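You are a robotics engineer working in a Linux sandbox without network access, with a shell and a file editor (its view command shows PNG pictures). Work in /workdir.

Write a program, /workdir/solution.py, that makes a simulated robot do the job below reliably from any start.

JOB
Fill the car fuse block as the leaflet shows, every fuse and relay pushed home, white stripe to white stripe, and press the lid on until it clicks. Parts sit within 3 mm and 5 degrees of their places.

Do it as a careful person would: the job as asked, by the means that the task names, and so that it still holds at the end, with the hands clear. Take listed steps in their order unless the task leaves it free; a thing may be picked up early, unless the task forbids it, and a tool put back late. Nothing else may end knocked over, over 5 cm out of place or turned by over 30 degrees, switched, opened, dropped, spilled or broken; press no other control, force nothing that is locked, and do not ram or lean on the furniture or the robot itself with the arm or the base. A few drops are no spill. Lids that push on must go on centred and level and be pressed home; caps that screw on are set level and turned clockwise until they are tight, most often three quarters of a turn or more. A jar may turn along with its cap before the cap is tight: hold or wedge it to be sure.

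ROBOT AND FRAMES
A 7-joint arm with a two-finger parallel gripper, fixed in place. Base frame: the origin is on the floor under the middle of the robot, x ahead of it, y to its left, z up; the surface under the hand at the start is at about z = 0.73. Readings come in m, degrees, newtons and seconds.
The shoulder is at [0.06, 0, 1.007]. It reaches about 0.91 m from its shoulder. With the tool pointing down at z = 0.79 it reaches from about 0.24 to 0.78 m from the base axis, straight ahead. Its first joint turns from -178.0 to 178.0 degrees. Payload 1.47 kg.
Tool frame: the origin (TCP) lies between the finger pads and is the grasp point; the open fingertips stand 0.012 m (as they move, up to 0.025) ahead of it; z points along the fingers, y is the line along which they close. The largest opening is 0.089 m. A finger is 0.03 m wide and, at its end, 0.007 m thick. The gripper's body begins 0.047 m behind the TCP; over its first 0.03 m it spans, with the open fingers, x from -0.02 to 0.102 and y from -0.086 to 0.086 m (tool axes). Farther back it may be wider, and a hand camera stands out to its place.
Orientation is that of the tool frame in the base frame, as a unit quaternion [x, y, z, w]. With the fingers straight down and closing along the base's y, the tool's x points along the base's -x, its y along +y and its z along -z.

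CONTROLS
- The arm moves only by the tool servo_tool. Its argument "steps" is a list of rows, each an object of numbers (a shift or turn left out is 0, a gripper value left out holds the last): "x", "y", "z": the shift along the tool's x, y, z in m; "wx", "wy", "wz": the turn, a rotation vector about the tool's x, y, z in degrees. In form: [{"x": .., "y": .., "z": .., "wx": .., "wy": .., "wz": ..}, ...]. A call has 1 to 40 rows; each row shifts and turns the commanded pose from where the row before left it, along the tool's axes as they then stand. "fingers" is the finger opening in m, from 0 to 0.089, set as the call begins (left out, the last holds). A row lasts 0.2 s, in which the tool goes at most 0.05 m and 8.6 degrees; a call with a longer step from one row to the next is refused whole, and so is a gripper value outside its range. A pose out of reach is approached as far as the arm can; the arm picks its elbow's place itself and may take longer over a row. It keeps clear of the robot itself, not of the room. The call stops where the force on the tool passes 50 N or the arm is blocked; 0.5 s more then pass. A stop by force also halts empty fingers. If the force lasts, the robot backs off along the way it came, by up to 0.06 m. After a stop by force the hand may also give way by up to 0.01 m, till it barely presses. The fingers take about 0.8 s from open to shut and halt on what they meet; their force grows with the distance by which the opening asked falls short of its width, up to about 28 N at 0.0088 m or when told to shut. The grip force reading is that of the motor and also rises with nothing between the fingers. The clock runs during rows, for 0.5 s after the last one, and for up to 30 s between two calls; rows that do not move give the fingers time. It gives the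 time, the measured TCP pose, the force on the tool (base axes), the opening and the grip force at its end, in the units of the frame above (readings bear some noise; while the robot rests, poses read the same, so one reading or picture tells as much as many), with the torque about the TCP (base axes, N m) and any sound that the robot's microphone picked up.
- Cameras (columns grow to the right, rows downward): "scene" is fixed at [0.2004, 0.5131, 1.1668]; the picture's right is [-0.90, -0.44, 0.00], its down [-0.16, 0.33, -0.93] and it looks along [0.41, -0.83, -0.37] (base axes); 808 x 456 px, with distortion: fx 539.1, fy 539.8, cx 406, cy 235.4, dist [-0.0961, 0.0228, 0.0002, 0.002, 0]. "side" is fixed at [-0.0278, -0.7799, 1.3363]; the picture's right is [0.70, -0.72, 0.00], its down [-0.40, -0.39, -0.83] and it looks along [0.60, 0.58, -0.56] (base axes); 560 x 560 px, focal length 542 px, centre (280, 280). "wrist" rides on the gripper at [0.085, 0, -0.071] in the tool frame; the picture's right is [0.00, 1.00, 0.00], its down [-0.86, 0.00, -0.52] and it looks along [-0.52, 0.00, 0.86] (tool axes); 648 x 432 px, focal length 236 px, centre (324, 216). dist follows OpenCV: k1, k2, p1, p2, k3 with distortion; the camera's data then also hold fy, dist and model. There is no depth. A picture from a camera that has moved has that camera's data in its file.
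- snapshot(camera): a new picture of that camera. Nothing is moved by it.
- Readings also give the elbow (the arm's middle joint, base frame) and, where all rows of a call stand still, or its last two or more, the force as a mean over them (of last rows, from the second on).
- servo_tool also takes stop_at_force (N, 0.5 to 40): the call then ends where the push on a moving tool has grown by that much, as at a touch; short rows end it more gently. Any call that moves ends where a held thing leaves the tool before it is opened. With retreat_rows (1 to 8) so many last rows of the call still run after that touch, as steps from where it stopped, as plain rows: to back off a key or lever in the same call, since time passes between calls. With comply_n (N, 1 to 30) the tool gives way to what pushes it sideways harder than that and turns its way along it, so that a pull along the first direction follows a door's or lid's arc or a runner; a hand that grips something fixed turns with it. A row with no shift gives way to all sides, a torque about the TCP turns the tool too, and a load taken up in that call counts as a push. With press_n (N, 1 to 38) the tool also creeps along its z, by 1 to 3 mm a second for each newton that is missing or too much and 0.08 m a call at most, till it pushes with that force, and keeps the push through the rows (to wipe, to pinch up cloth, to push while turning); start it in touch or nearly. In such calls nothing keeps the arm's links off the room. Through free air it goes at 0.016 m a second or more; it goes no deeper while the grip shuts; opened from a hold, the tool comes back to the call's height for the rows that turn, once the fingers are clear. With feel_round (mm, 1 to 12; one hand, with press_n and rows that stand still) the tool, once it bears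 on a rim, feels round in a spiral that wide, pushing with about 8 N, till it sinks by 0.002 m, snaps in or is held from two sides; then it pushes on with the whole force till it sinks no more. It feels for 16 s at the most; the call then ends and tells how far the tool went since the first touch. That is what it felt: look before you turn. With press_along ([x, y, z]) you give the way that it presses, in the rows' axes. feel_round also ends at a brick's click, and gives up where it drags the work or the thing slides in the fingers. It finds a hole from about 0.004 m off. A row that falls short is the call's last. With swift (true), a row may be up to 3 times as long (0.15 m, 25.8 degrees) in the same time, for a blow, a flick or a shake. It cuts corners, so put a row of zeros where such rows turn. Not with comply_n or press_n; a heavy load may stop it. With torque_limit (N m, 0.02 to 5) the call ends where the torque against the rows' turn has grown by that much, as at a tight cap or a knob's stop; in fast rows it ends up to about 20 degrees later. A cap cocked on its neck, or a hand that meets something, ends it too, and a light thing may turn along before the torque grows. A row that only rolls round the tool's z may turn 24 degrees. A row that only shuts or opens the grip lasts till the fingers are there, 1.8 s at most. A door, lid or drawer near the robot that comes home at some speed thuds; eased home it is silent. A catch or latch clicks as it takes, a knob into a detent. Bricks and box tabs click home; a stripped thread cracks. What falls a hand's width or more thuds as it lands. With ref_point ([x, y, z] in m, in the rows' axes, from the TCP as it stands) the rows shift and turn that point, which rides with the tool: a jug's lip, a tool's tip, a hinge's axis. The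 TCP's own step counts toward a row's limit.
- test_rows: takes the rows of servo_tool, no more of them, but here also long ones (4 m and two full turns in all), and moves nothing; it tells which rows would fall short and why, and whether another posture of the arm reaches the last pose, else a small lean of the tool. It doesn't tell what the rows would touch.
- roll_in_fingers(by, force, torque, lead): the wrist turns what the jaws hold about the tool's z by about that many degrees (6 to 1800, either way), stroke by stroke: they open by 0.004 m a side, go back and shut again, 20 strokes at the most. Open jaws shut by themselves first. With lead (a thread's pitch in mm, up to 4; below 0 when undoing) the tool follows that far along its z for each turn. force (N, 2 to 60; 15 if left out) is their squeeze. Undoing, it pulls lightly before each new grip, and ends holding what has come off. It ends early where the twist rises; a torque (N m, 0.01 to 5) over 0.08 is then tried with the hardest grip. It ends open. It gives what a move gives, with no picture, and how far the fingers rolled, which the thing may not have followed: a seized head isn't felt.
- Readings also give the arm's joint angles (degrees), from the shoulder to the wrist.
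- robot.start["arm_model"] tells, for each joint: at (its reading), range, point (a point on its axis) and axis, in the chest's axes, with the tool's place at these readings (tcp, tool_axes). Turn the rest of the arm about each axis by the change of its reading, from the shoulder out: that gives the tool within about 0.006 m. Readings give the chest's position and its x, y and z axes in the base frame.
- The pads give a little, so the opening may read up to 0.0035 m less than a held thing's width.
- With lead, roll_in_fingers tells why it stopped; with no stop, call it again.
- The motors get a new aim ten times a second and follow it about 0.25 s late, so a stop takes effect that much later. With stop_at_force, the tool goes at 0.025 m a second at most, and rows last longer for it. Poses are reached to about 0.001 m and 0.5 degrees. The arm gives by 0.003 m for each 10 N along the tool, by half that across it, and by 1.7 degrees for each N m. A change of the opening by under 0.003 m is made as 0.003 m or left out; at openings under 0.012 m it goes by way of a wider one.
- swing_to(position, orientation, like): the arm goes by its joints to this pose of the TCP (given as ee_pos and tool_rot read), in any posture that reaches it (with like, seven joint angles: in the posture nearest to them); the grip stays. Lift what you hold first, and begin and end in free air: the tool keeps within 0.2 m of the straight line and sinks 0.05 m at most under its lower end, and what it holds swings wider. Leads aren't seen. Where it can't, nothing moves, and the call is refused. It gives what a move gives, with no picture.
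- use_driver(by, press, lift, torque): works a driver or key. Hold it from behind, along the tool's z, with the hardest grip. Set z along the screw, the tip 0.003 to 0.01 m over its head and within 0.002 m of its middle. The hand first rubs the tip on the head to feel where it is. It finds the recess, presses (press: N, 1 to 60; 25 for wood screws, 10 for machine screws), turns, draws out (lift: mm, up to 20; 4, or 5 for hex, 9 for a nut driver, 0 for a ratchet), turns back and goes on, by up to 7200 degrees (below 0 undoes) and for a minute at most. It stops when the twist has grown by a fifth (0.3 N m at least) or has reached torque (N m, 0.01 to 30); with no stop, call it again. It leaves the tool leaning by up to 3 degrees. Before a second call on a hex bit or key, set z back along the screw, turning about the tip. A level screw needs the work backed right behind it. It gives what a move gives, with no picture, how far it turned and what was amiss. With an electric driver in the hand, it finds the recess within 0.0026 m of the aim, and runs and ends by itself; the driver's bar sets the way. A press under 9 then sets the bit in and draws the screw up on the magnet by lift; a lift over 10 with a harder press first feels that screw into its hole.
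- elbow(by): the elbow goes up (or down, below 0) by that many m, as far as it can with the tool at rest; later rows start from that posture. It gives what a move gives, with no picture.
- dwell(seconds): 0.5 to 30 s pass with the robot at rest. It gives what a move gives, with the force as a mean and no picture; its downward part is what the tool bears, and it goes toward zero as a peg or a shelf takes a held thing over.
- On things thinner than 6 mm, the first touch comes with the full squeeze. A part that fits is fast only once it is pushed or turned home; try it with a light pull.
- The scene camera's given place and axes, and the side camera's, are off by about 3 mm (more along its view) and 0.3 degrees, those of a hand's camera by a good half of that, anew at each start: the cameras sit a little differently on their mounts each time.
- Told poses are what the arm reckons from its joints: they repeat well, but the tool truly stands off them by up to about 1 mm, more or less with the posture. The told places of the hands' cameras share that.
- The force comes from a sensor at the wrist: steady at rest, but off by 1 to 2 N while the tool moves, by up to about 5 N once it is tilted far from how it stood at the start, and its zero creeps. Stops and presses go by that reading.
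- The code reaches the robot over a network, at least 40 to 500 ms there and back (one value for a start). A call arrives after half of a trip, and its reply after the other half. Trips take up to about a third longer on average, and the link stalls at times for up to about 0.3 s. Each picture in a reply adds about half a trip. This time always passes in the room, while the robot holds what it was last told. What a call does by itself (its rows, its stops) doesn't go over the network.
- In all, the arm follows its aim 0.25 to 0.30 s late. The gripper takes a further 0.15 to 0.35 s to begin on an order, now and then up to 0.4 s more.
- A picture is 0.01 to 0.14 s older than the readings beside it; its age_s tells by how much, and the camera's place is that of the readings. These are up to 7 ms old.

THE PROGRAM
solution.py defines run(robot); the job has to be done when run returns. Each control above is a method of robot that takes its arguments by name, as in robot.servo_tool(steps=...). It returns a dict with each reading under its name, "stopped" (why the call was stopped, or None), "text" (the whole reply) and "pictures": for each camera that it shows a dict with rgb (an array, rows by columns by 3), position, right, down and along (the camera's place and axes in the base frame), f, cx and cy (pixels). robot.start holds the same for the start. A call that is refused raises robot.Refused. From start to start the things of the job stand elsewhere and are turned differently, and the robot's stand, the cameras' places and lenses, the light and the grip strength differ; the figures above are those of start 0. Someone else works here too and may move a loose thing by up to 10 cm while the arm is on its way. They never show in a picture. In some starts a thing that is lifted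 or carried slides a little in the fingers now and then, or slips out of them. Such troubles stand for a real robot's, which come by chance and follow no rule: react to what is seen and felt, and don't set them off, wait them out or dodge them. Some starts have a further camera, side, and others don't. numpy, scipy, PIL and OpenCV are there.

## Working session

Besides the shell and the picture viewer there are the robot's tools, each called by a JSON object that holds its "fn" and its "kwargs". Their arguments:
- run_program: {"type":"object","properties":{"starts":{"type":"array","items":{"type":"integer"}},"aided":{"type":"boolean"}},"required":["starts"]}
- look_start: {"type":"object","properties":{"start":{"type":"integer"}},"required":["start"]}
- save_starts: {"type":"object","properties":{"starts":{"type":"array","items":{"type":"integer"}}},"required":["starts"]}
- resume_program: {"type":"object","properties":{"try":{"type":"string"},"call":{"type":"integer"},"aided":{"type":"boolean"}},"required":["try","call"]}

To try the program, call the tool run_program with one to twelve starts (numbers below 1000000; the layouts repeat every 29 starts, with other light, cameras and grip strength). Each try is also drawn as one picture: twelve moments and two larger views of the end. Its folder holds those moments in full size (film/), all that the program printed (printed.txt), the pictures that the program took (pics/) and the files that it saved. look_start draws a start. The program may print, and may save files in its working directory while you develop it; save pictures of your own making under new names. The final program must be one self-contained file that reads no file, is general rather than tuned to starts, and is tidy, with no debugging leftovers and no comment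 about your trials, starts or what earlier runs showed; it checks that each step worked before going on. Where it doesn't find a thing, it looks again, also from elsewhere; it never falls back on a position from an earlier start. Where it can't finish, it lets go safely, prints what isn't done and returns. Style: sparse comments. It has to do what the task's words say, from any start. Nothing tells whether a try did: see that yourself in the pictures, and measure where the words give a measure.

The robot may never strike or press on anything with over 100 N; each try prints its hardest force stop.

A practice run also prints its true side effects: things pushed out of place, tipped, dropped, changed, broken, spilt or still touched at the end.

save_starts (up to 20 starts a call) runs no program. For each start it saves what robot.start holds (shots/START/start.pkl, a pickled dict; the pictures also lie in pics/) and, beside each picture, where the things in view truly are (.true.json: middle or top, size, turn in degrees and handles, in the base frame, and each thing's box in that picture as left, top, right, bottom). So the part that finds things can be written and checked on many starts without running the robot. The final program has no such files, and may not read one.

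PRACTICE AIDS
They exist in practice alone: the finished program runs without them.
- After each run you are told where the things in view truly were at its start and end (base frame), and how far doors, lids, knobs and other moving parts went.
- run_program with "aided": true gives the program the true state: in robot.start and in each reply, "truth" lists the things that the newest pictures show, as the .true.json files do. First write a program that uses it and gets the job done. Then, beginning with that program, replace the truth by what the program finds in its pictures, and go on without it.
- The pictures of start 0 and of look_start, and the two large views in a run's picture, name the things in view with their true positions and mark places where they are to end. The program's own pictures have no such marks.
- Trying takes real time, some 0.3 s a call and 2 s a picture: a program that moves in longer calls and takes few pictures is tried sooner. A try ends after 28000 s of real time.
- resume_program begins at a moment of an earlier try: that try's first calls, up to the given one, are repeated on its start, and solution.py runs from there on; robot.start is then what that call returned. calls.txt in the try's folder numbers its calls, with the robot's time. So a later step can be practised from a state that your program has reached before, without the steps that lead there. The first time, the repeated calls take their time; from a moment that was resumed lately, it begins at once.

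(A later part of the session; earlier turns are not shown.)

```bash
cd /workdir && cat src/f_plan.py
```

```text
# ---------------------------------------------------------------- planning

FINGER = [(15, 0, 7.5, 0, 42), (9, 0, 14, 8, 42), (13, 3, 24, 38, 62)]
HAND = np.array([box((-22, 33), 55, (-47, -110)), box(13, 86, (-40, -100)), box((-57, 0), 35, (-85, -123)),
                 box((30, 103), 24, (-66, -80)), box((30, 115), 24, (-80, -104)), box(42, 55, (-110, -165)),
                 box(48, 48, (-165, -330))])
GRIP = np.dtype([("hold", float, (4, 4)), ("width", float), ("opening", float), ("cost", float), ("turn", int)])
SKEWS = ([np.eye(3)] + [rot(axis, a) for axis in (X, Y) for a in (-6, 6)]
         + [rot(axis, a) for axis in (X, Z, unit(X + Z), unit(X - Z)) for a in (-24, -12, 12, 24)])


def make_grips(body, axis, turns, step):
    """Grips across one axis of a box, for these attitudes of the tool in the box's frame."""
    ticks = [[body[:, k].mean()] if k == axis else np.arange(body[0, k] + MM / 2, body[1, k], MM) for k in range(3)]
    plane = np.array(list(itertools.product(*ticks)))
    grips = [np.zeros(0, GRIP)]
    for turn in turns:
        p, side = plane @ turn, np.abs(turn[axis]) * (body[1, axis] - body[0, axis]) / 2
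        x, z = (a.reshape(-1, 1) for a in np.meshgrid(p[:, 0].mean() + np.arange(-20, 21, 4) * MM,
                                                      np.arange(p[:, 2].max() + side[2] + 3 * MM, p[:, 2].min(), -step * MM)))
        held = (np.abs(p[:, 0] - x) + side[0] < 0.014) & (p[:, 2] + side[2] < z - MM)
        enough = held.sum(1) >= 12
        x, z, held = x[enough, 0], z[enough, 0], held[enough]
        area = held.sum(1)
        centre = held @ p / area[:, None]
        each = np.zeros(len(area), GRIP)
        each["width"] = 2 * side[1]
        each["opening"] = 2 * (side[1] + np.abs(held * (p[:, 1] - centre[:, 1:2])).max(1)) + 0.006
        each["hold"] = pose(np.c_[x, centre[:, 1], z - fingertip(2 * side[1])] @ turn.T, turn)
        each["cost"] = 12 / area + 8 * np.linalg.norm(centre - p.mean(0), axis=1) + 5 * np.abs(x - centre[:, 0])
        each["turn"] = hash(turn.round(3).tobytes())
        grips.append(each)
    return np.concatenate(grips)


def attitudes(axis, step):
    """The tool's turns round a closing line along this axis."""
    y, z = np.eye(3)[axis], Y if axis == 2 else -Z
    first = np.c_[np.cross(y, z), y, z]
    return np.array([first @ rot(Z, flip) @ rot(Y, a) for flip in (0, 180) for a in range(0, 360, step)])


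GRIPS = {shape: np.concatenate([make_grips(shape.body, axis, attitudes(axis, 10), step) for axis, step in enumerate(steps)])
         for shape, steps in ((FUSE, (1.2, 3)), (RELAY, (3, 3)), (LID, (3, 3)))}


def rough_grips(part, skews=SKEWS, steep=0.72):
    """Grips that may sit askew or end to end: good enough to lay a part elsewhere."""
    body, blades = part.shape.solids
    whole = np.array([blades[0], np.r_[blades[1, :2], body[1, 2]]])
    grips = []
    for axis, skew in itertools.product(range(3), skews):
        turns = attitudes(axis, 15) @ skew
        tools = part.pose[:3, :3] @ turns
        turns = turns[(tools[:, 2, 2] < -steep) & (np.abs(tools[:, 2, 1]) < abs(part.pose[2, axis]) + 0.15)]
        grips.append(make_grips(whole if axis == 2 else body, axis, turns, 1.2 if part.shape is FUSE else 3))
        grips[-1]["cost"] += 2 * np.linalg.norm(rotvec(skew))
    return np.concatenate(grips)


def touches(kin, thing, point):
    """Ways to set the shut fingertips on a point of a thing, given as grips."""
    across = rot(Z, kin.polar(point)[0]) @ Y
    leans = np.repeat([0, 10, 20, 35, 50], 24)
    each = np.arange(len(leans))
    heading = turn_between(Z, X, thing.pose[:3, np.abs(thing.pose[2, :3]).argmin()])
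    turns = rot(across, -leans) @ rot(Z, heading + 15 * each) @ DOWN
    tips = np.c_[-np.tanh(turns[:, 2, :2] * 30) * [0.015, 0.006], np.full(len(each), fingertip(0))]
    grips = np.zeros(len(each), GRIP)
    grips["hold"] = inv(thing.pose) @ pose(point, turns) @ pose(-tips)
    grips["cost"], grips["turn"] = leans / 60, each
    return grips


def way_out(tools):
    """The steepest way up that keeps the pads in their planes."""
    return unit(Z - tools[..., 2:3, 1] * tools[..., :3, 1])


Move = namedtuple("Move", "cost part grip target kind")
NO_MOVE = Move(np.inf, None, None, None, None)


def cheapest(moves):
    return min(moves, key=lambda move: move.cost, default=NO_MOVE)


class Planner:
    """Chooses how to take a part and where to put it, by the risk of each way."""

    def __init__(self, kin, ground):
        self.kin, self.ground, self.reach, self.shunned = kin, ground, {}, []

    def reach_cost(self, at, middle, grips):
        turns, first, which = np.unique(grips["turn"], return_index=True, return_inverse=True)
        tools = pose(apply(at, middle), at[:3, :3] @ grips["hold"][first, :3, :3]) @ pose([0, 0, -0.02])
        keys = [np.rint(t[:3] * [30, 30, 30, 300]).astype(int).tobytes() for t in tools]
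        if new := [i for i, key in enumerate(keys) if key not in self.reach]:
            low, high = (self.kin.postures(shifted(tools[new], lift * Z))[1] for lift in (0, 0.09))
            self.reach.update(zip((keys[i] for i in new), np.maximum(low, high)))
        return np.array([self.reach[key] for key in keys])[which]

    def risk(self, part, grips, others, straddle=False):
        """The cost of having the hand at each grip of a part, among these other things."""
        cost = np.full(len(grips), np.inf)
        tools = part.pose @ grips["hold"]
        fingers = np.array(finger_boxes(0, FINGER))
        boxes = np.concatenate([fingers, HAND])
        halves, n = np.diff(boxes, axis=1)[:, 0] / 2, len(fingers)
        centres = np.tile(boxes.mean(1), (len(grips), 1, 1))
        centres[:, :n, 1] += np.sign(centres[:, :n, 1]) * grips["opening"][:, None] / 2
        centres[:, :n, 2] += (fingertip(grips["width"]) - fingertip(0))[:, None]
        up = tools[:, None, 2]
        low = (centres * up[..., :3] - halves * np.abs(up[..., :3])).sum(-1) + up[..., 3] - self.ground.z
        least, scale = np.repeat([[0.4, 1.2], [5, 4]], [n, len(HAND)], 0).T * MM
        keep = np.flatnonzero((low > least + 0.4 * MM).all(1) & (tools[:, 2, 2] < -0.3))
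        if len(keep):
            cost[keep] = self.reach_cost(part.pose, part.shape.middle, grips[keep])
            keep = keep[np.isfinite(cost[keep])]
        if not len(keep):
            return cost
        frames = tools[keep, None] @ pose(centres[keep])
        halves = np.tile(halves, (len(keep), 1))
        near = [t for t in others if np.linalg.norm(t.middle - part.middle) < (0.4 if t.colour == OTHER else 0.2)]
        free = low[keep] + MM
        for lift in (0, 0.015):
            lifted = shifted(frames, lift * way_out(frames)).reshape(-1, 4, 4)
            free = np.minimum(free, clearance(lifted, halves, near, 0.02).reshape(free.shape))
            if straddle:
                free = np.minimum(free, clearance(lifted, halves, [part], 0.02).reshape(free.shape) + MM)
        wall = self.ground.room(apply_all(tools[keep], np.vstack([corners(b) for b in boxes]))).min(1)
        clear = (free > least).all(1) & (wall > 0)
        cost[keep] += np.where(clear, np.exp(((least - free) / scale).max(1).clip(None, 0)), np.inf)
        for failed in self.shunned:
            if np.linalg.norm(apply(failed, 0.02 * Z) - part.middle) < 0.03:
                cost += 0.4 * np.exp(-((tools - failed)[:, :3, :3] ** 2).sum((1, 2)) / 2)
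        return cost

    def best(self, part, grips, costs, targets, others, bound=np.inf):
        """The cheapest move to one of the targets, each of them (cost, pose, kind)."""
        best = NO_MOVE._replace(cost=bound)
        for extra, target, kind in sorted(targets, key=lambda t: t[0]):
            lean = np.arccos(-(target[2, :3] @ grips["hold"][:, :3, 2].T).clip(-1, 1))
            total = costs + extra + (np.where(lean < 0.55, 2.5 * lean, np.inf) if kind == "seat" else 0.1 * lean)
            keep = np.flatnonzero(total < best.cost)
            if len(keep):
                total = total[keep] + self.risk(part.moved(target), grips[keep], others)
                best = cheapest([best, Move(total.min(), part, grips[keep[total.argmin()]], target, kind)])
        return best if best.part else NO_MOVE

    def spots(self, part, others, room):
        """A few bare places on the table, well within reach and clear of other things."""
        points = self.ground.bare[::3]
        radius = self.kin.polar(points)[1]
        free = clearance(pose(points), np.tile([0, 0, 0.1], (len(points), 1)), others, room)
        cost = np.linalg.norm(points - part.middle, axis=1) + 30 * (room - free) + 60 * (radius - 0.56) ** 2
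        cost[free < room - 0.04] = np.inf
        for _ in range(2):
            if np.isfinite(cost).any():
                spot = points[cost.argmin()]
                cost[np.linalg.norm(points - spot, axis=1) < 0.12] = np.inf
                yield spot, self.kin.polar(spot)[0]

    def seats(self, part, sockets):
        """A relay goes straight in only from upright, where its stripe shows from above; the lid only from level."""
        turns = (0,) if part.shape is RELAY else (0, 180)
        cost = np.inf if part.pose[2, 2] < {FUSE: -1, RELAY: 0.7, LID: 0.9999}[part.shape] else 0
        return [(cost, socket @ pose(r=rot(Z, a)), "seat") for socket in sockets for a in turns]

    def stands(self, part, board, seats, others):
        """Places where a part stands upright, so that it can be taken again from above."""
        if part.shape is RELAY:
            return [(1 + 0.1 * i, pose(spot + 0.012 * Z, rot(Z, bearing + a)), "stand")
                    for i, (spot, bearing) in enumerate(self.spots(part, others, 0.08)) for a in range(0, 360, 30)]
        grips = GRIPS[FUSE][GRIPS[FUSE]["hold"][:, 2, 2] < -0.9]
        grips = grips[grips["cost"] < 0.15]
        onward = (np.min([self.risk(part.moved(seat), grips, others) for _, seat, _ in seats], 0)
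                  + 2.5 * np.arccos(-grips["hold"][:, 2, 2].clip(-1, 1)))
        places = ([(1, x, y, 0, "slot") for x in SLOTS for y in RAILS]
                  + [(1.5, HOLE, y, a, "hole") for y in RAILS for a in (45, -45)])
        targets = []
        for cost, x, y, a, kind in places:
            there = part.moved(board.pose @ pose(np.array([x, y, BOARD_TOP]) * MM, rot(Z, a)))
            if apart(there, [t for t in others if t is not board]) > 0.004:
                cost += (self.risk(there, grips, others) + onward).min()
                targets += [(cost, there.pose @ pose(r=rot(Z, flip)), kind) for flip in (0, 180)]
        return targets

    def rests(self, part, others):
        """Places on the table where a part lies so that it is easy to take."""
        if part.shape is LID:
            return [(1 + 0.1 * i, pose(spot, rot(Z, bearing + a)), "rest")
                    for i, (spot, bearing) in enumerate(self.spots(part, others, 0.17)) for a in range(0, 360, 45)]
        lying = pose(r=rot(Y, -90)) @ pose(r=rot(Z, (90, -90) if part.shape is FUSE else (0, 90, 180, -90)))
        return [(2.5 + 0.1 * i + abs(a) / 300,
                 pose(spot + part.shape.body[1, 1] * Z, rot(Z, bearing + a)) @ side @ pose(-part.shape.middle), "rest")
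                for i, (spot, bearing) in enumerate(self.spots(part, others, 0.09))
                for a in (0, 45, -45, 90, -90, 135, -135, 180) for side in lying]

    def slides(self, part, board, others, turns, distances):
        """Places that a part can slide to, rated by how well it could be gripped there."""
        def free(thing):
            return apart(thing.moved(shifted(thing.pose, 0.002 * Z)), others)

        def effort(thing, grips):
            return np.min(grips["cost"] + self.risk(thing, grips, others), initial=3)

        lying = [*laid_flat(part, self.ground.z)[:2], part]
        plain = [(grips := rough_grips(t, SKEWS[:1], 0.85))[grips["cost"] < 0.7] for t in lying]
        tight, now = min(free(part), 0) - 0.4 * MM, effort(part, plain[-1])
        for heading, turn, far in itertools.product(range(0, 360, 15), turns, distances):
            slide = np.r_[far * rot(Z, heading) @ board.pose[:3, 0], 0, 0, np.radians(turn)]
            if all(free(part.moved(nudged(part.pose, s * slide))) > tight for s in (1, 0.5, 0.25, 0.75, 0.1)):
                ends = zip((t.moved(nudged(t.pose, slide)) for t in lying), plain)
                end, grips = next(pair for pair in ends if free(pair[0]) > tight)
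                if plausible(end, others, self.ground) and self.ground.room(end.middle) > 0.03:
                    then = effort(end, grips)
                    yield 3.3 + 6 * far + then + 2 * (then > now - 0.2), nudged(part.pose, slide), "drag"

    def drag(self, part, board, others):
        """The best way to slide a part under the fingertips to where it can be gripped."""
        up = np.abs(part.pose[2, :3]).argmax()
        top = part.middle + part.pose[:3, up] * np.sign(part.pose[2, up]) * np.ptp(part.shape.body[:, up]) / 2
        grips = np.concatenate([touches(self.kin, part, top + side * part.pose[:3, k])
                                for k in range(3) if k != up for side in (0.003, -0.003)])
        costs = grips["cost"] + self.risk(part, grips, others)
        grips, costs = grips[np.isfinite(costs)], costs[np.isfinite(costs)]
        askew = wrap(4 * turn_between(Z, part.pose[:3, (up + 1) % 3], board.pose[:3, 0])) / 4
        move = self.best(part, grips, costs, self.slides(part, board, others, (0, askew), (0.015, 0.03, 0.05)), others)
        if move.cost > 5 and len(grips):
            bolder = self.slides(part, board, others, (0, -60, 60), (0.025, 0.06, 0.11))
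            move = cheapest([move, self.best(part, grips, costs, bolder, others)])
        return move

    def plan(self, part, seats, board, others):
        """The next move for a part on its way to one of these seats; with none, a move out of the way."""
        seats, grips, lid = self.seats(part, seats), GRIPS[part.shape], part.shape is LID
        for _, seat, _ in seats:
            if alike(part.pose, shifted(seat, np.clip((part.pose - seat)[2, 3], 0, 0.009) * Z), 0.0025, 8):
                return Move(0, part, None, seat, "push")
        costs = grips["cost"] + self.risk(part, grips, others, straddle=lid)
        grips, costs = grips[np.isfinite(costs)], costs[np.isfinite(costs)]
        move = self.best(part, grips, costs, seats, others)
        if move.cost > 1.2 and len(grips) and seats and not lid:
            stands = self.stands(part, board, seats, others)
            move = cheapest([move, self.best(part, grips, costs, stands, others, move.cost)])
        if move.cost > (1 if lid else 2.6):
            rests = self.rests(part, others)
            move = cheapest([move, self.best(part, grips, costs, rests, others, move.cost)])
            if move.cost > 3.2 and not lid:
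                grips = rough_grips(part)
                costs = grips["cost"] + self.risk(part, grips, others, straddle=True)
                move = cheapest([move, self.best(part, grips, costs, rests, others, move.cost)])
        if move.cost > 4.2 and not lid:
            move = cheapest([move, self.drag(part, board, others)])
        loose = [t for t in others if t.colour != OTHER]
        covered = min(apart(part.moved(shifted(part.pose, lift * Z)), loose) for lift in (0.005, 0.012)) < -0.002
        return move._replace(cost=move.cost + 1.5 * covered)

    def choose(self, bench):
        """The best move for a part that is due, or else for one that is in its way."""
        board, moves = bench.large[BOARD], {}
        for part in sorted(filter(bench.seats, [*bench.loose, bench.large[LID]]), key=lambda t: -t.pose[2, 2]):
            moves[part] = self.plan(part, bench.seats(part), board, bench.things(part))
            if moves[part].cost < 2:
                break
        best = cheapest(moves.values())
        for part in moves if best.cost > 3.4 else ():
            near = {t: d for t in bench.loose if t not in moves and (d := np.linalg.norm(t.middle - part.middle)) < 0.07}
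            if near and self.plan(part, bench.seats(part), board, bench.things(part, *near)).cost < best.cost - 0.4:
                aside = [self.plan(t, [], board, bench.things(t)) for t in near]
                aside = [move._replace(cost=move.cost + 40 * near[move.part]) for move in aside if move.cost < best.cost]
                if aside:
                    return cheapest(aside)
        return best

    def place(self, part, grip, seats, board, others):
        """The best place for a part that is already in the fingers."""
        targets = self.seats(part, seats)
        if targets and part.shape is not LID:
            targets += self.stands(part, board, targets, others)
        return self.best(part, np.array([grip]), np.zeros(1), targets + self.rests(part, others), others)
```

```bash
cd /workdir && cat src/g_arm.py src/h_bench.py
```

```text
# ---------------------------------------------------------------- moving

TABLE_HEIGHT, TRAVEL_HEIGHT, CARRY_HEIGHT = 0.73, 0.095, 0.045
GIVE = 0.0006
BOW = (15, 30, 15, 30, 30, 40, 15)


class Snag(Exception):
    """A step did not go as planned."""


def rows_of(way):
    steps = [inv(a) @ b for a, b in zip(way, way[1:])]
    return [dict(zip(("x", "y", "z", "wx", "wy", "wz"), np.r_[t[:3, 3], np.degrees(rotvec(t[:3, :3]))].tolist()))
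            for t in steps]


class Arm:
    """Moves the robot and keeps track of the pose it was last told to take."""

    def __init__(self, robot):
        self.robot, self.state, self.kin = robot, robot.start, Kinematics(robot.start)
        self.aim = self.tool
        self.ground = self.things = self.load = self.lost = None
        self.heard, self.dice = False, np.random.default_rng(0)

    @property
    def tool(self):
        return pose(self.state["ee_pos"], Rotation.from_quat(self.state["tool_rot"]).as_matrix())

    @property
    def joints(self):
        return np.array(self.state["joint angles"], float)

    @property
    def width(self):
        return self.state["grip_width"]

    @property
    def force(self):
        return np.array(self.state.get("mean force", self.state["wrist_force"]), float)

    def note(self, state):
        self.state = state
        if sounds := re.findall("snap|click|pop", str(state.get("heard"))):
            self.heard = sounds[-1] != "pop"
        if self.load and (self.width < 0.004 or "left the tool" in str(state["stopped"])):
            self.aim, self.lost, self.load = self.tool, self.load.moved(self.tool @ self.load.pose), None
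            raise Snag("the part slipped out")

    def move(self, *legs, still=0, **options):
        """Goes straight through (pose, length of a row) legs; tells whether it got to the end."""
        way = [self.aim]
        for target, step in legs:
            distance, angle = gap(way[-1], target)
            way += list(between(way[-1], target, int(max(distance / step, angle / 8.4)) + 1))
        way += way[-1:] * still
        for i in range(0, len(way) - 1, 40):
            self.note(self.robot.servo_tool(steps=rows_of(way[i:i + 41]), **options))
            if self.state["stopped"]:
                path = np.concatenate([between(a, b, 30) for a, b in zip(way, way[1:])])
                self.aim = path[np.linalg.norm((path - self.tool)[:, :3, 3], axis=1).argmin()]
                if "measured" in self.state["stopped"] or not alike(self.aim, self.tool, 0.005, 3):
                    self.aim = self.tool
                return False
        self.aim = way[-1]
        return True

    def shift(self, by, step=0.02, **options):
        return self.move((shifted(self.aim, by), step), **options)

    def fingers(self, width):
        self.move(still=1, fingers=float(min(width, 0.089)))

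    def bear(self, most, floor):
        """Presses down, giving way sideways, until a click, this force or this height; gives how far the hand sank."""
        top, zero = self.tool[2, 3], self.force
        down = 0.4 * unit((self.kin.shoulder - self.aim[:3, 3]) * [1, 1, 0]) - Z
        for _ in range(14):
            push = self.force - zero
            if self.heard or push[2] > most - 1 or self.tool[2, 3] < floor:
                break
            if not self.shift(GIVE * (np.clip(most - push[2], 3, 7) * down + push * [1, 1, 0]), 0.003):
                break
        self.move((self.tool, 0.008))
        return top - self.tool[2, 3]

    def bodies(self, tool):
        """The hand and its load at a pose."""
        hand = Thing(Shape([(b, OTHER) for b in [*finger_boxes(self.width, FINGER), *HAND]], []), tool)
        return [hand, self.load.moved(tool @ self.load.pose)] if self.load else [hand]

    def outline(self):
        return np.vstack([apply(body.pose, body.shape.corners) for body in self.bodies(np.eye(4))])

    def raised(self, tool, height=TRAVEL_HEIGHT):
        """The pose over this one where the hand and its load are at least so high over the table."""
        return shifted(tool, max(0.0, height - min(map(self.ground.over, self.bodies(tool)))) * Z)

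    def above(self, tool):
        """The pose over this one that clears everything. A load stays low, so as not to bounce far if it slips."""
        for height in np.arange(CARRY_HEIGHT, TRAVEL_HEIGHT, 0.01) if self.load else ():
            over = self.raised(tool, height)
            if clearance(*solids(self.bodies(over)), self.things(), 0.025).min() > 0.02:
                return over
        return self.raised(tool)

    def route(self, target, long_way):
        """Poses round the base to a target, low over the table and clear of tall things."""
        (a, b), radii = self.kin.polar(np.array([self.aim[:3, 3], target[:3, 3]]))
        first, last = rot(Z, -a) @ self.aim[:3, :3], rot(Z, -b) @ target[:3, :3]
        axis = unit(np.cross(first[:, 2], last[:, 2]))
        lean = turn_between(axis, first[:, 2], last[:, 2])
        roll = turn_between(last[:, 2], rot(axis, lean) @ first[:, 0], last[:, 0])
        roll -= long_way * np.copysign(360, roll)
        s = np.linspace(0, 1, 61)
        turns = rot(Z, a + s * (b - a)) @ rot(axis, s * lean) @ first @ rot(Z, s * roll)
        tools = pose(self.kin.place(*np.linspace((a, radii[0], self.aim[2, 3]), (b, radii[1], target[2, 3]), 61).T), turns)
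        steps = np.max([gap(*pair) for pair in zip(tools, tools[1:])], 0)
        way = []
        for tool in tools[::int(np.clip(1 / np.max(steps / (0.035, 8) + 1e-9), 2, 60))][1:]:
            crowding = max(0, 0.02 - self.ground.room(apply(tool, self.outline())).min())
            way.append(self.above(shifted(tool, crowding * unit((self.kin.shoulder - tool[:3, 3]) * [1, 1, 0]))))
        way = np.array(way + [target])
        way[:-1, 2, 3] = ndimage.maximum_filter1d(way[:, 2, 3], 3)[:-1]
        return way

    def travel(self, target):
        """Goes to the pose over a target, in a posture from which the arm can come down to it."""
        hover, options = self.above(target), {} if self.load else {"fingers": WIDE}
        for long_way in (False, True):
            way = self.route(hover, long_way)
            if "short" not in self.robot.test_rows(steps=rows_of([self.aim, *way, target]))["text"]:
                if not self.move(*((tool, 0.045) for tool in way), still=2, **options):
                    break
                strain = self.kin.strain(self.joints[None]) - self.kin.postures(hover[None])[1]
                if alike(hover, self.tool, 0.004, 2) and (self.load or strain < 0.17):
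                    return
                break
        self.move((self.raised(self.aim), 0.025))
        self.swing(self.raised(hover))
        self.move(still=2, **options)

    def safe(self, way):
        """Whether joint moves through these postures keep the hand high, near its ends and off tall things."""
        tools = self.kin.forward(np.concatenate([np.linspace(a, b, 25) for a, b in zip(way, way[1:])]))
        path, points = tools[:, :3, 3], apply_all(tools, self.outline())
        bearing = self.kin.polar(path)[0]
        rooms = [points[..., 2].min(1) - TABLE_HEIGHT - TRAVEL_HEIGHT + 0.01, self.kin.polar(points)[1].min(1) - 0.2,
                 (30 - np.abs(bearing - bearing.clip(*sorted(bearing[[0, -1]])))) / 100]
        if self.ground:
            rooms.append(self.ground.room(points).min(1))
        return all(room.min() >= min(0, room[0] - 0.005, room[-1] - 0.005) for room in rooms)

    def detour(self, now, goal):
        """A safe way through the joints to a goal, sought among ever wider bows."""
        for spread in np.linspace(0, 1, 1500) ** 0.5:
            stops = now + np.sort(self.dice.random((2, 1)), 0) * (goal - now)
            stops += spread * (self.dice.normal(0, BOW) + self.dice.normal(0, BOW, (2, 7)) / 2)
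            way = [now, *stops.clip(self.kin.low + 4, self.kin.high - 4), goal] if spread else [now, goal]
            if self.safe(way):
                return way
        raise Snag("the arm finds no way")

    def stages(self, a, b):
        """Postures from a to b, so close that the tool goes nearly straight between them."""
        path = self.kin.forward(np.linspace(a, b, 9))[:, :3, 3]
        straight = np.abs(path - np.linspace(path[0], path[-1], 9)).max() < 0.1
        if straight and path[[0, -1], 2].min() - path[:, 2].min() < 0.03 and not (self.load and np.abs(b - a).max() > 30):
            return [b]
        return self.stages(a, (a + b) / 2) + self.stages((a + b) / 2, b)

    def swing(self, target):
        (goal,), (cost,) = self.kin.postures(target[None], self.joints)
        for _ in range(4 if np.isfinite(cost) else 0):
            way = self.detour(self.joints, goal)
            steps = [q for a, b in zip(way, way[1:]) for q in self.stages(a, b)]
            with contextlib.suppress(self.robot.Refused):
                if all(self.swing_joints(self.kin.forward(q), q) for q in steps[:-1]):
                    return self.swing_joints(target, goal)
        raise Snag("a pose is out of reach")

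    def swing_joints(self, target, posture):
        """Swings to a pose; tells whether the arm took the posture that was meant."""
        self.note(self.robot.swing_to(position=target[:3, 3].tolist(), like=posture.tolist(),
                                      orientation=Rotation.from_matrix(target[:3, :3]).as_quat().tolist()))
        self.aim = target
        if gap(target, self.tool)[0] > 0.006:
            self.aim = self.tool
            raise Snag("the arm was held up")
        return np.abs(self.joints - posture).max() < 10


# ---------------------------------------------------------------- keeping track of the table

LEAFLET = [(RELAY_ROW, (GREY, BLACK, BLACK, PURPLE)),
           (FUSE_ROWS[0], (GREEN, RED, YELLOW, ORANGE)),
           (FUSE_ROWS[1], (YELLOW, ORANGE, BLUE, GREEN))]
SHUFFLES = pose(lattice((0, 0), 0.012, 0.006, [0]).reshape(-1, 3))
SURE = {FUSE_BLOCK: 0.25, BOARD: 0.25, LID: 0.16}
STILL_THERE = {FUSE_BLOCK: 0.42, BOARD: 0.47, LID: 0.14}


class Bench:
    """What is where on the table, as the wrist camera last showed it."""

    def __init__(self, arm):
        self.arm, self.kin, arm.things = arm, arm.kin, self.things
        self.large, self.loose, self.seated, self.doubts = {}, [], {}, []
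        self.z, self.eye, self.looks, self.closed = TABLE_HEIGHT, None, 0, False

    def socket(self, row, column):
        return self.large[FUSE_BLOCK].pose @ pose(np.array([COLUMNS[column], LEAFLET[row][0], BLOCK_TOP]) * MM)

    def things(self, *but):
        for place, part in self.seated.items():
            part.pose = self.socket(*place)
        return [t for t in [*self.large.values(), *self.seated.values(), *self.loose] if t not in but]

    def missing(self):
        wanted = Counter(colour for _, colours in LEAFLET for colour in colours)
        return list((wanted - Counter(t.colour for t in self.things())).elements())

    def due(self):
        """The empty sockets of the row that is next on the leaflet."""
        empty = [place for place in np.ndindex(len(LEAFLET), len(COLUMNS)) if place not in self.seated]
        return [place for place in empty if place[0] == empty[0][0]]

    def seats(self, part):
        """Where a part or the lid may go now."""
        if part.shape is LID:
            return [] if self.due() else [shifted(self.large[FUSE_BLOCK].pose, LEDGE * MM * Z)]
        return [self.socket(row, column) for row, column in self.due() if LEAFLET[row][1][column] == part.colour]

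    def add(self, part):
        if part.shape is LID:
            self.large[LID] = part
        else:
            self.loose.append(part)

    def remove(self, part):
        if part.shape is LID:
            del self.large[LID]
        else:
            self.loose.remove(part)

    def mislay(self, part):
        """Notes a part that has come down somewhere under this pose."""
        self.doubts.append(part.middle)
        if part.shape is LID:
            self.add(part.moved(pose(np.r_[part.middle[:2], self.z], rot(Z, turn_between(Z, X, part.pose[:3, 0])))))

    def mark_seated(self, part, seat):
        if part.shape is LID:
            part.pose, self.closed = seat, True
        else:
            self.remove(part)
            self.seated[min(self.due(), key=lambda place: gap(self.socket(*place), seat)[0])] = part

    def picture(self):
        return self.arm.robot.snapshot(camera="wrist")["pictures"]["wrist"]

    def look(self):
        view, load = self.eye.develop(self.picture(), self.arm.width), self.arm.load
        return view.behind([load.moved(self.tool_of(view) @ load.pose)] if load else [])

    def tool_of(self, view):
        return view.camera @ inv(self.eye.mount)

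    def face(self, point, side, offset, height, lean):
        """Brings the camera over a point, offset to one side of it as far as the arm reaches."""
        bearing, radius = self.kin.polar(point)
        outward, turn = rot(Z, bearing) @ X, rot(Z, bearing + side + 180) @ DOWN @ rot(Y, lean)
        camera = np.r_[point[:2], self.z + height] + offset * rot(Z, side) @ outward
        backs = np.arange(0, 0.3, 0.02) * (1 if radius > 0.45 else -1)
        tools = pose(camera - backs[:, None] * outward, rot(np.cross(outward, Z), backs * 150) @ turn)
        tools = tools @ pose(-MOUNT[:3, 3])
        good = self.kin.postures(tools)[1] < 0.4
        if self.arm.ground:
            good &= self.arm.ground.room(apply_all(tools, self.arm.outline())).min(1) > 0
        for name, other in self.arm.robot.start["pictures"].items():
            if name != "wrist":
                good &= np.linalg.norm(tools[:, :2, 3] - other["position"][:2], axis=1) > 0.22
        with contextlib.suppress(Snag):
            if good.any():
                (self.arm.travel if self.arm.ground else self.arm.swing)(tools[good][0])
                return True
        return False

    def look_round(self, point, sides=None, offset=0.09, height=0.18):
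        self.looks += 1
        if sides is None:
            sides = np.array([-115, 0, 115]) + (0, 30, -30)[self.looks % 3]
        sides = sorted(sides, reverse=bool(self.arm.joints[6] < 0))
        return [self.look() for side in sides if self.face(point, side, offset, height, 10)]

    def overview(self, bearing):
        return [self.picture()] if self.face(self.kin.place(bearing, 0.53, 0), 0, 0, 0.42, 31) else []

    def survey(self):
        """Finds the block, the board, the lid, the bare table and the parts."""
        scene = self.arm.robot.start["pictures"]["scene"]
        at, along = np.array(scene["position"]), np.array(scene["along"])
        bearing = self.kin.polar(at + along * (self.z - at[2]) / along[2])[0]
        pictures = [p for turn in (-25, 0, 25) for p in self.overview(bearing + turn)]
        self.eye = Eye(pictures or [self.picture()])
        for turn in (0, -55, 55, -85, 85, -115, 115):
            pictures += self.overview(bearing + turn) if turn else []
            views = [self.eye.develop(p, WIDE) for p in pictures]
            for shape in SURE.keys() - self.large.keys():
                thing, score = find_large(views, shape, self.kin.place(bearing + turn, 0.6, 0), 0.6, self.z)
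                if score > SURE[shape]:
                    self.large[shape] = thing
            if len(self.large) == len(SURE):
                break
        else:
            raise Snag("the block, the board and the lid were not all found")
        lid, block, board = (self.large[shape] for shape in (LID, FUSE_BLOCK, BOARD))
        views += self.locate(lid) + self.locate(block)
        self.arm.ground = Ground(self.kin, views, self.things(), self.z)
        ring = self.look_round(board.middle, range(-150, 151, 60), 0.13, 0.19)
        board.pose = fit(ring, BOARD.edges, board.pose[None], (5, 3, 2, 1.5, 1.5), LEVEL)[0][0]
        self.z = board.pose[2, 3]
        self.arm.ground = Ground(self.kin, views + ring, self.things(), self.z)
        self.loose = find_parts(ring, self.missing(), self.things(), board.middle, 0.25, self.arm.ground)

    def locate(self, thing):
        """Finds the block, board or lid anew round where it was."""
        for height in (0.25, 0.36):
            views = self.look_round(thing.middle, (-50, 50), -0.03, height)
            if views:
                found, score = find_large(views, thing.shape, thing.middle, height - 0.1, self.z)
                if thing.shape is LID:
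                    perched, handle = find_perched_lid(views, self.things(thing), thing.middle, self.z)
                    if handle > 0.4 and perched.pose[2, 3] > self.z + 0.004:
                        found, score = perched, handle
                if score > 0.8 * SURE[thing.shape]:
                    thing.pose = found.pose
                    return views
        raise Snag("the block, board or lid is not to be seen")

    def recount(self, point, radius=0.06):
        """Finds the parts round a point anew, and any that are missing nearby."""
        self.doubts = [p for p in self.doubts if np.linalg.norm((p - point)[:2]) > 0.8 * radius]
        if views := self.look_round(point):
            self.track(views)
            before = [part for part in self.loose if np.linalg.norm((part.middle - point)[:2]) < radius]
            self.loose = [part for part in self.loose if part not in before]
            for part in find_parts(views, self.missing(), self.things(), point, 0.17, self.arm.ground):
                part.trusted = any(np.linalg.norm(part.middle - t.middle) < 0.002 for t in before)
                self.loose.append(part)
                if np.linalg.norm((part.middle - point)[:2]) > radius:
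                    self.doubts.append(part.middle)

    def search(self, colour):
        """Seeks a missing part: where pictures from high up show its colour, then all over the table."""
        middle = (self.large[FUSE_BLOCK].middle + self.large[BOARD].middle) / 2
        views = [self.eye.develop(picture, self.arm.width).behind(self.things())
                 for turn in (-40, -13, 13, 40) for picture in self.overview(self.kin.polar(middle)[0] + turn)]
        grid = lattice(middle, 0.6, 0.005, self.z + np.array([0.005, 0.015, 0.03, 0.045]))
        votes = vote(views, colour, grid, 1) * (self.arm.ground.room(grid) > 0) * (self.kin.polar(grid)[1] < 0.88)
        votes = ndimage.gaussian_filter(votes.max(0), 1.5)
        votes -= ndimage.gaussian_filter(votes, 6)
        bare = self.arm.ground.bare
        hints = grid[0].reshape(-1, 3)[np.argsort(-votes, None)[:min(200, (votes > 0.15).sum())]]
        sweep = bare[np.argsort(np.linalg.norm(bare - middle, axis=1))]
        for points, spacing, most in ((hints, 0.08, 4), ([self.large[BOARD].middle, *sweep], 0.2, 10)):
            seen = []
            for point in points:
                if colour in self.missing() and len(seen) < most and all(np.linalg.norm(point - p) > spacing for p in seen):
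                    seen.append(point)
                    self.recount(point)

    def track(self, views):
        """Follows the block, the board and the lid in new pictures; tells whether they are where they were."""
        unmoved = True
        for thing in list(self.large.values()):
            clear = [view.behind(self.things(thing)) for view in views
                     if np.linalg.norm(view.camera[:3, 3] - thing.middle) < 0.3]
            if not clear or seen_part(clear, thing.shape, thing.pose[None])[0] < 0.25:
                continue
            before, riders = thing.pose, [part for part in self.loose if self.arm.ground.over(part) > 0.006
                                          and apart(part, [thing]) < 0.004]
            guesses = before[None] if thing.shape is LID else before @ SHUFFLES
            poses, score = fit(clear, thing.shape.edges, guesses, (4, 3, 2, 1.5, 1.5), FLAT)
            score[np.linalg.norm((poses - before)[:, :3, 3], axis=1) > 0.0035] *= 0.8
            blur = 0.013 * min(np.linalg.norm(view.camera[:3, 3] - thing.middle) for view in clear)
            if score.max() < STILL_THERE[thing.shape]:
                if not thing.trusted:
                    self.locate(thing)
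                    thing.trusted, unmoved = alike(before, thing.pose, 0.004, 2), False
            elif not alike(before, poses[score.argmax()], blur, 2):
                thing.pose = poses[score.argmax()]
            for part in riders:
                part.pose = thing.pose @ inv(before) @ part.pose
            if gap(before, thing.pose)[0] > 0.01:
                self.doubts += [part.middle for part in self.loose if apart(part, [thing, thing.moved(before)]) < 0.01]
        return unmoved

    def sight(self, view, part):
        """A part's pose, trimmed to a new picture; None if it is not there."""
        cuts = close_ups([view], part.middle, part.colour, self.things(part))
        if not cuts or compare(cuts, part)[2] < 250:
            return part.pose
        trimmed = part.moved(fit(cuts, part.shape.edges, part.pose[None], (3, 2, 1.5, 1.5), FLAT, hold=1)[0][0])
        near = alike(part.pose, trimmed.pose, 0.003, 7)
        return trimmed.pose if near and edge_score(cuts, trimmed) + 0.3 * compare(cuts, trimmed)[1] > 0.55 else None

    def audit(self, view, point):
        """Notes the parts that a picture misses; tells whether all is as expected round a point."""
        unmoved = self.track([view])
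        for part in self.loose:
            if not part.trusted and self.sight(view, part) is None:
                near = np.linalg.norm(part.middle - point) < 0.05
                if near or compare(close_ups([view], part.middle, part.colour, self.things(part)), part)[1] < 0.3:
                    self.doubts.append(part.middle)
                    unmoved &= not near
        return unmoved
```

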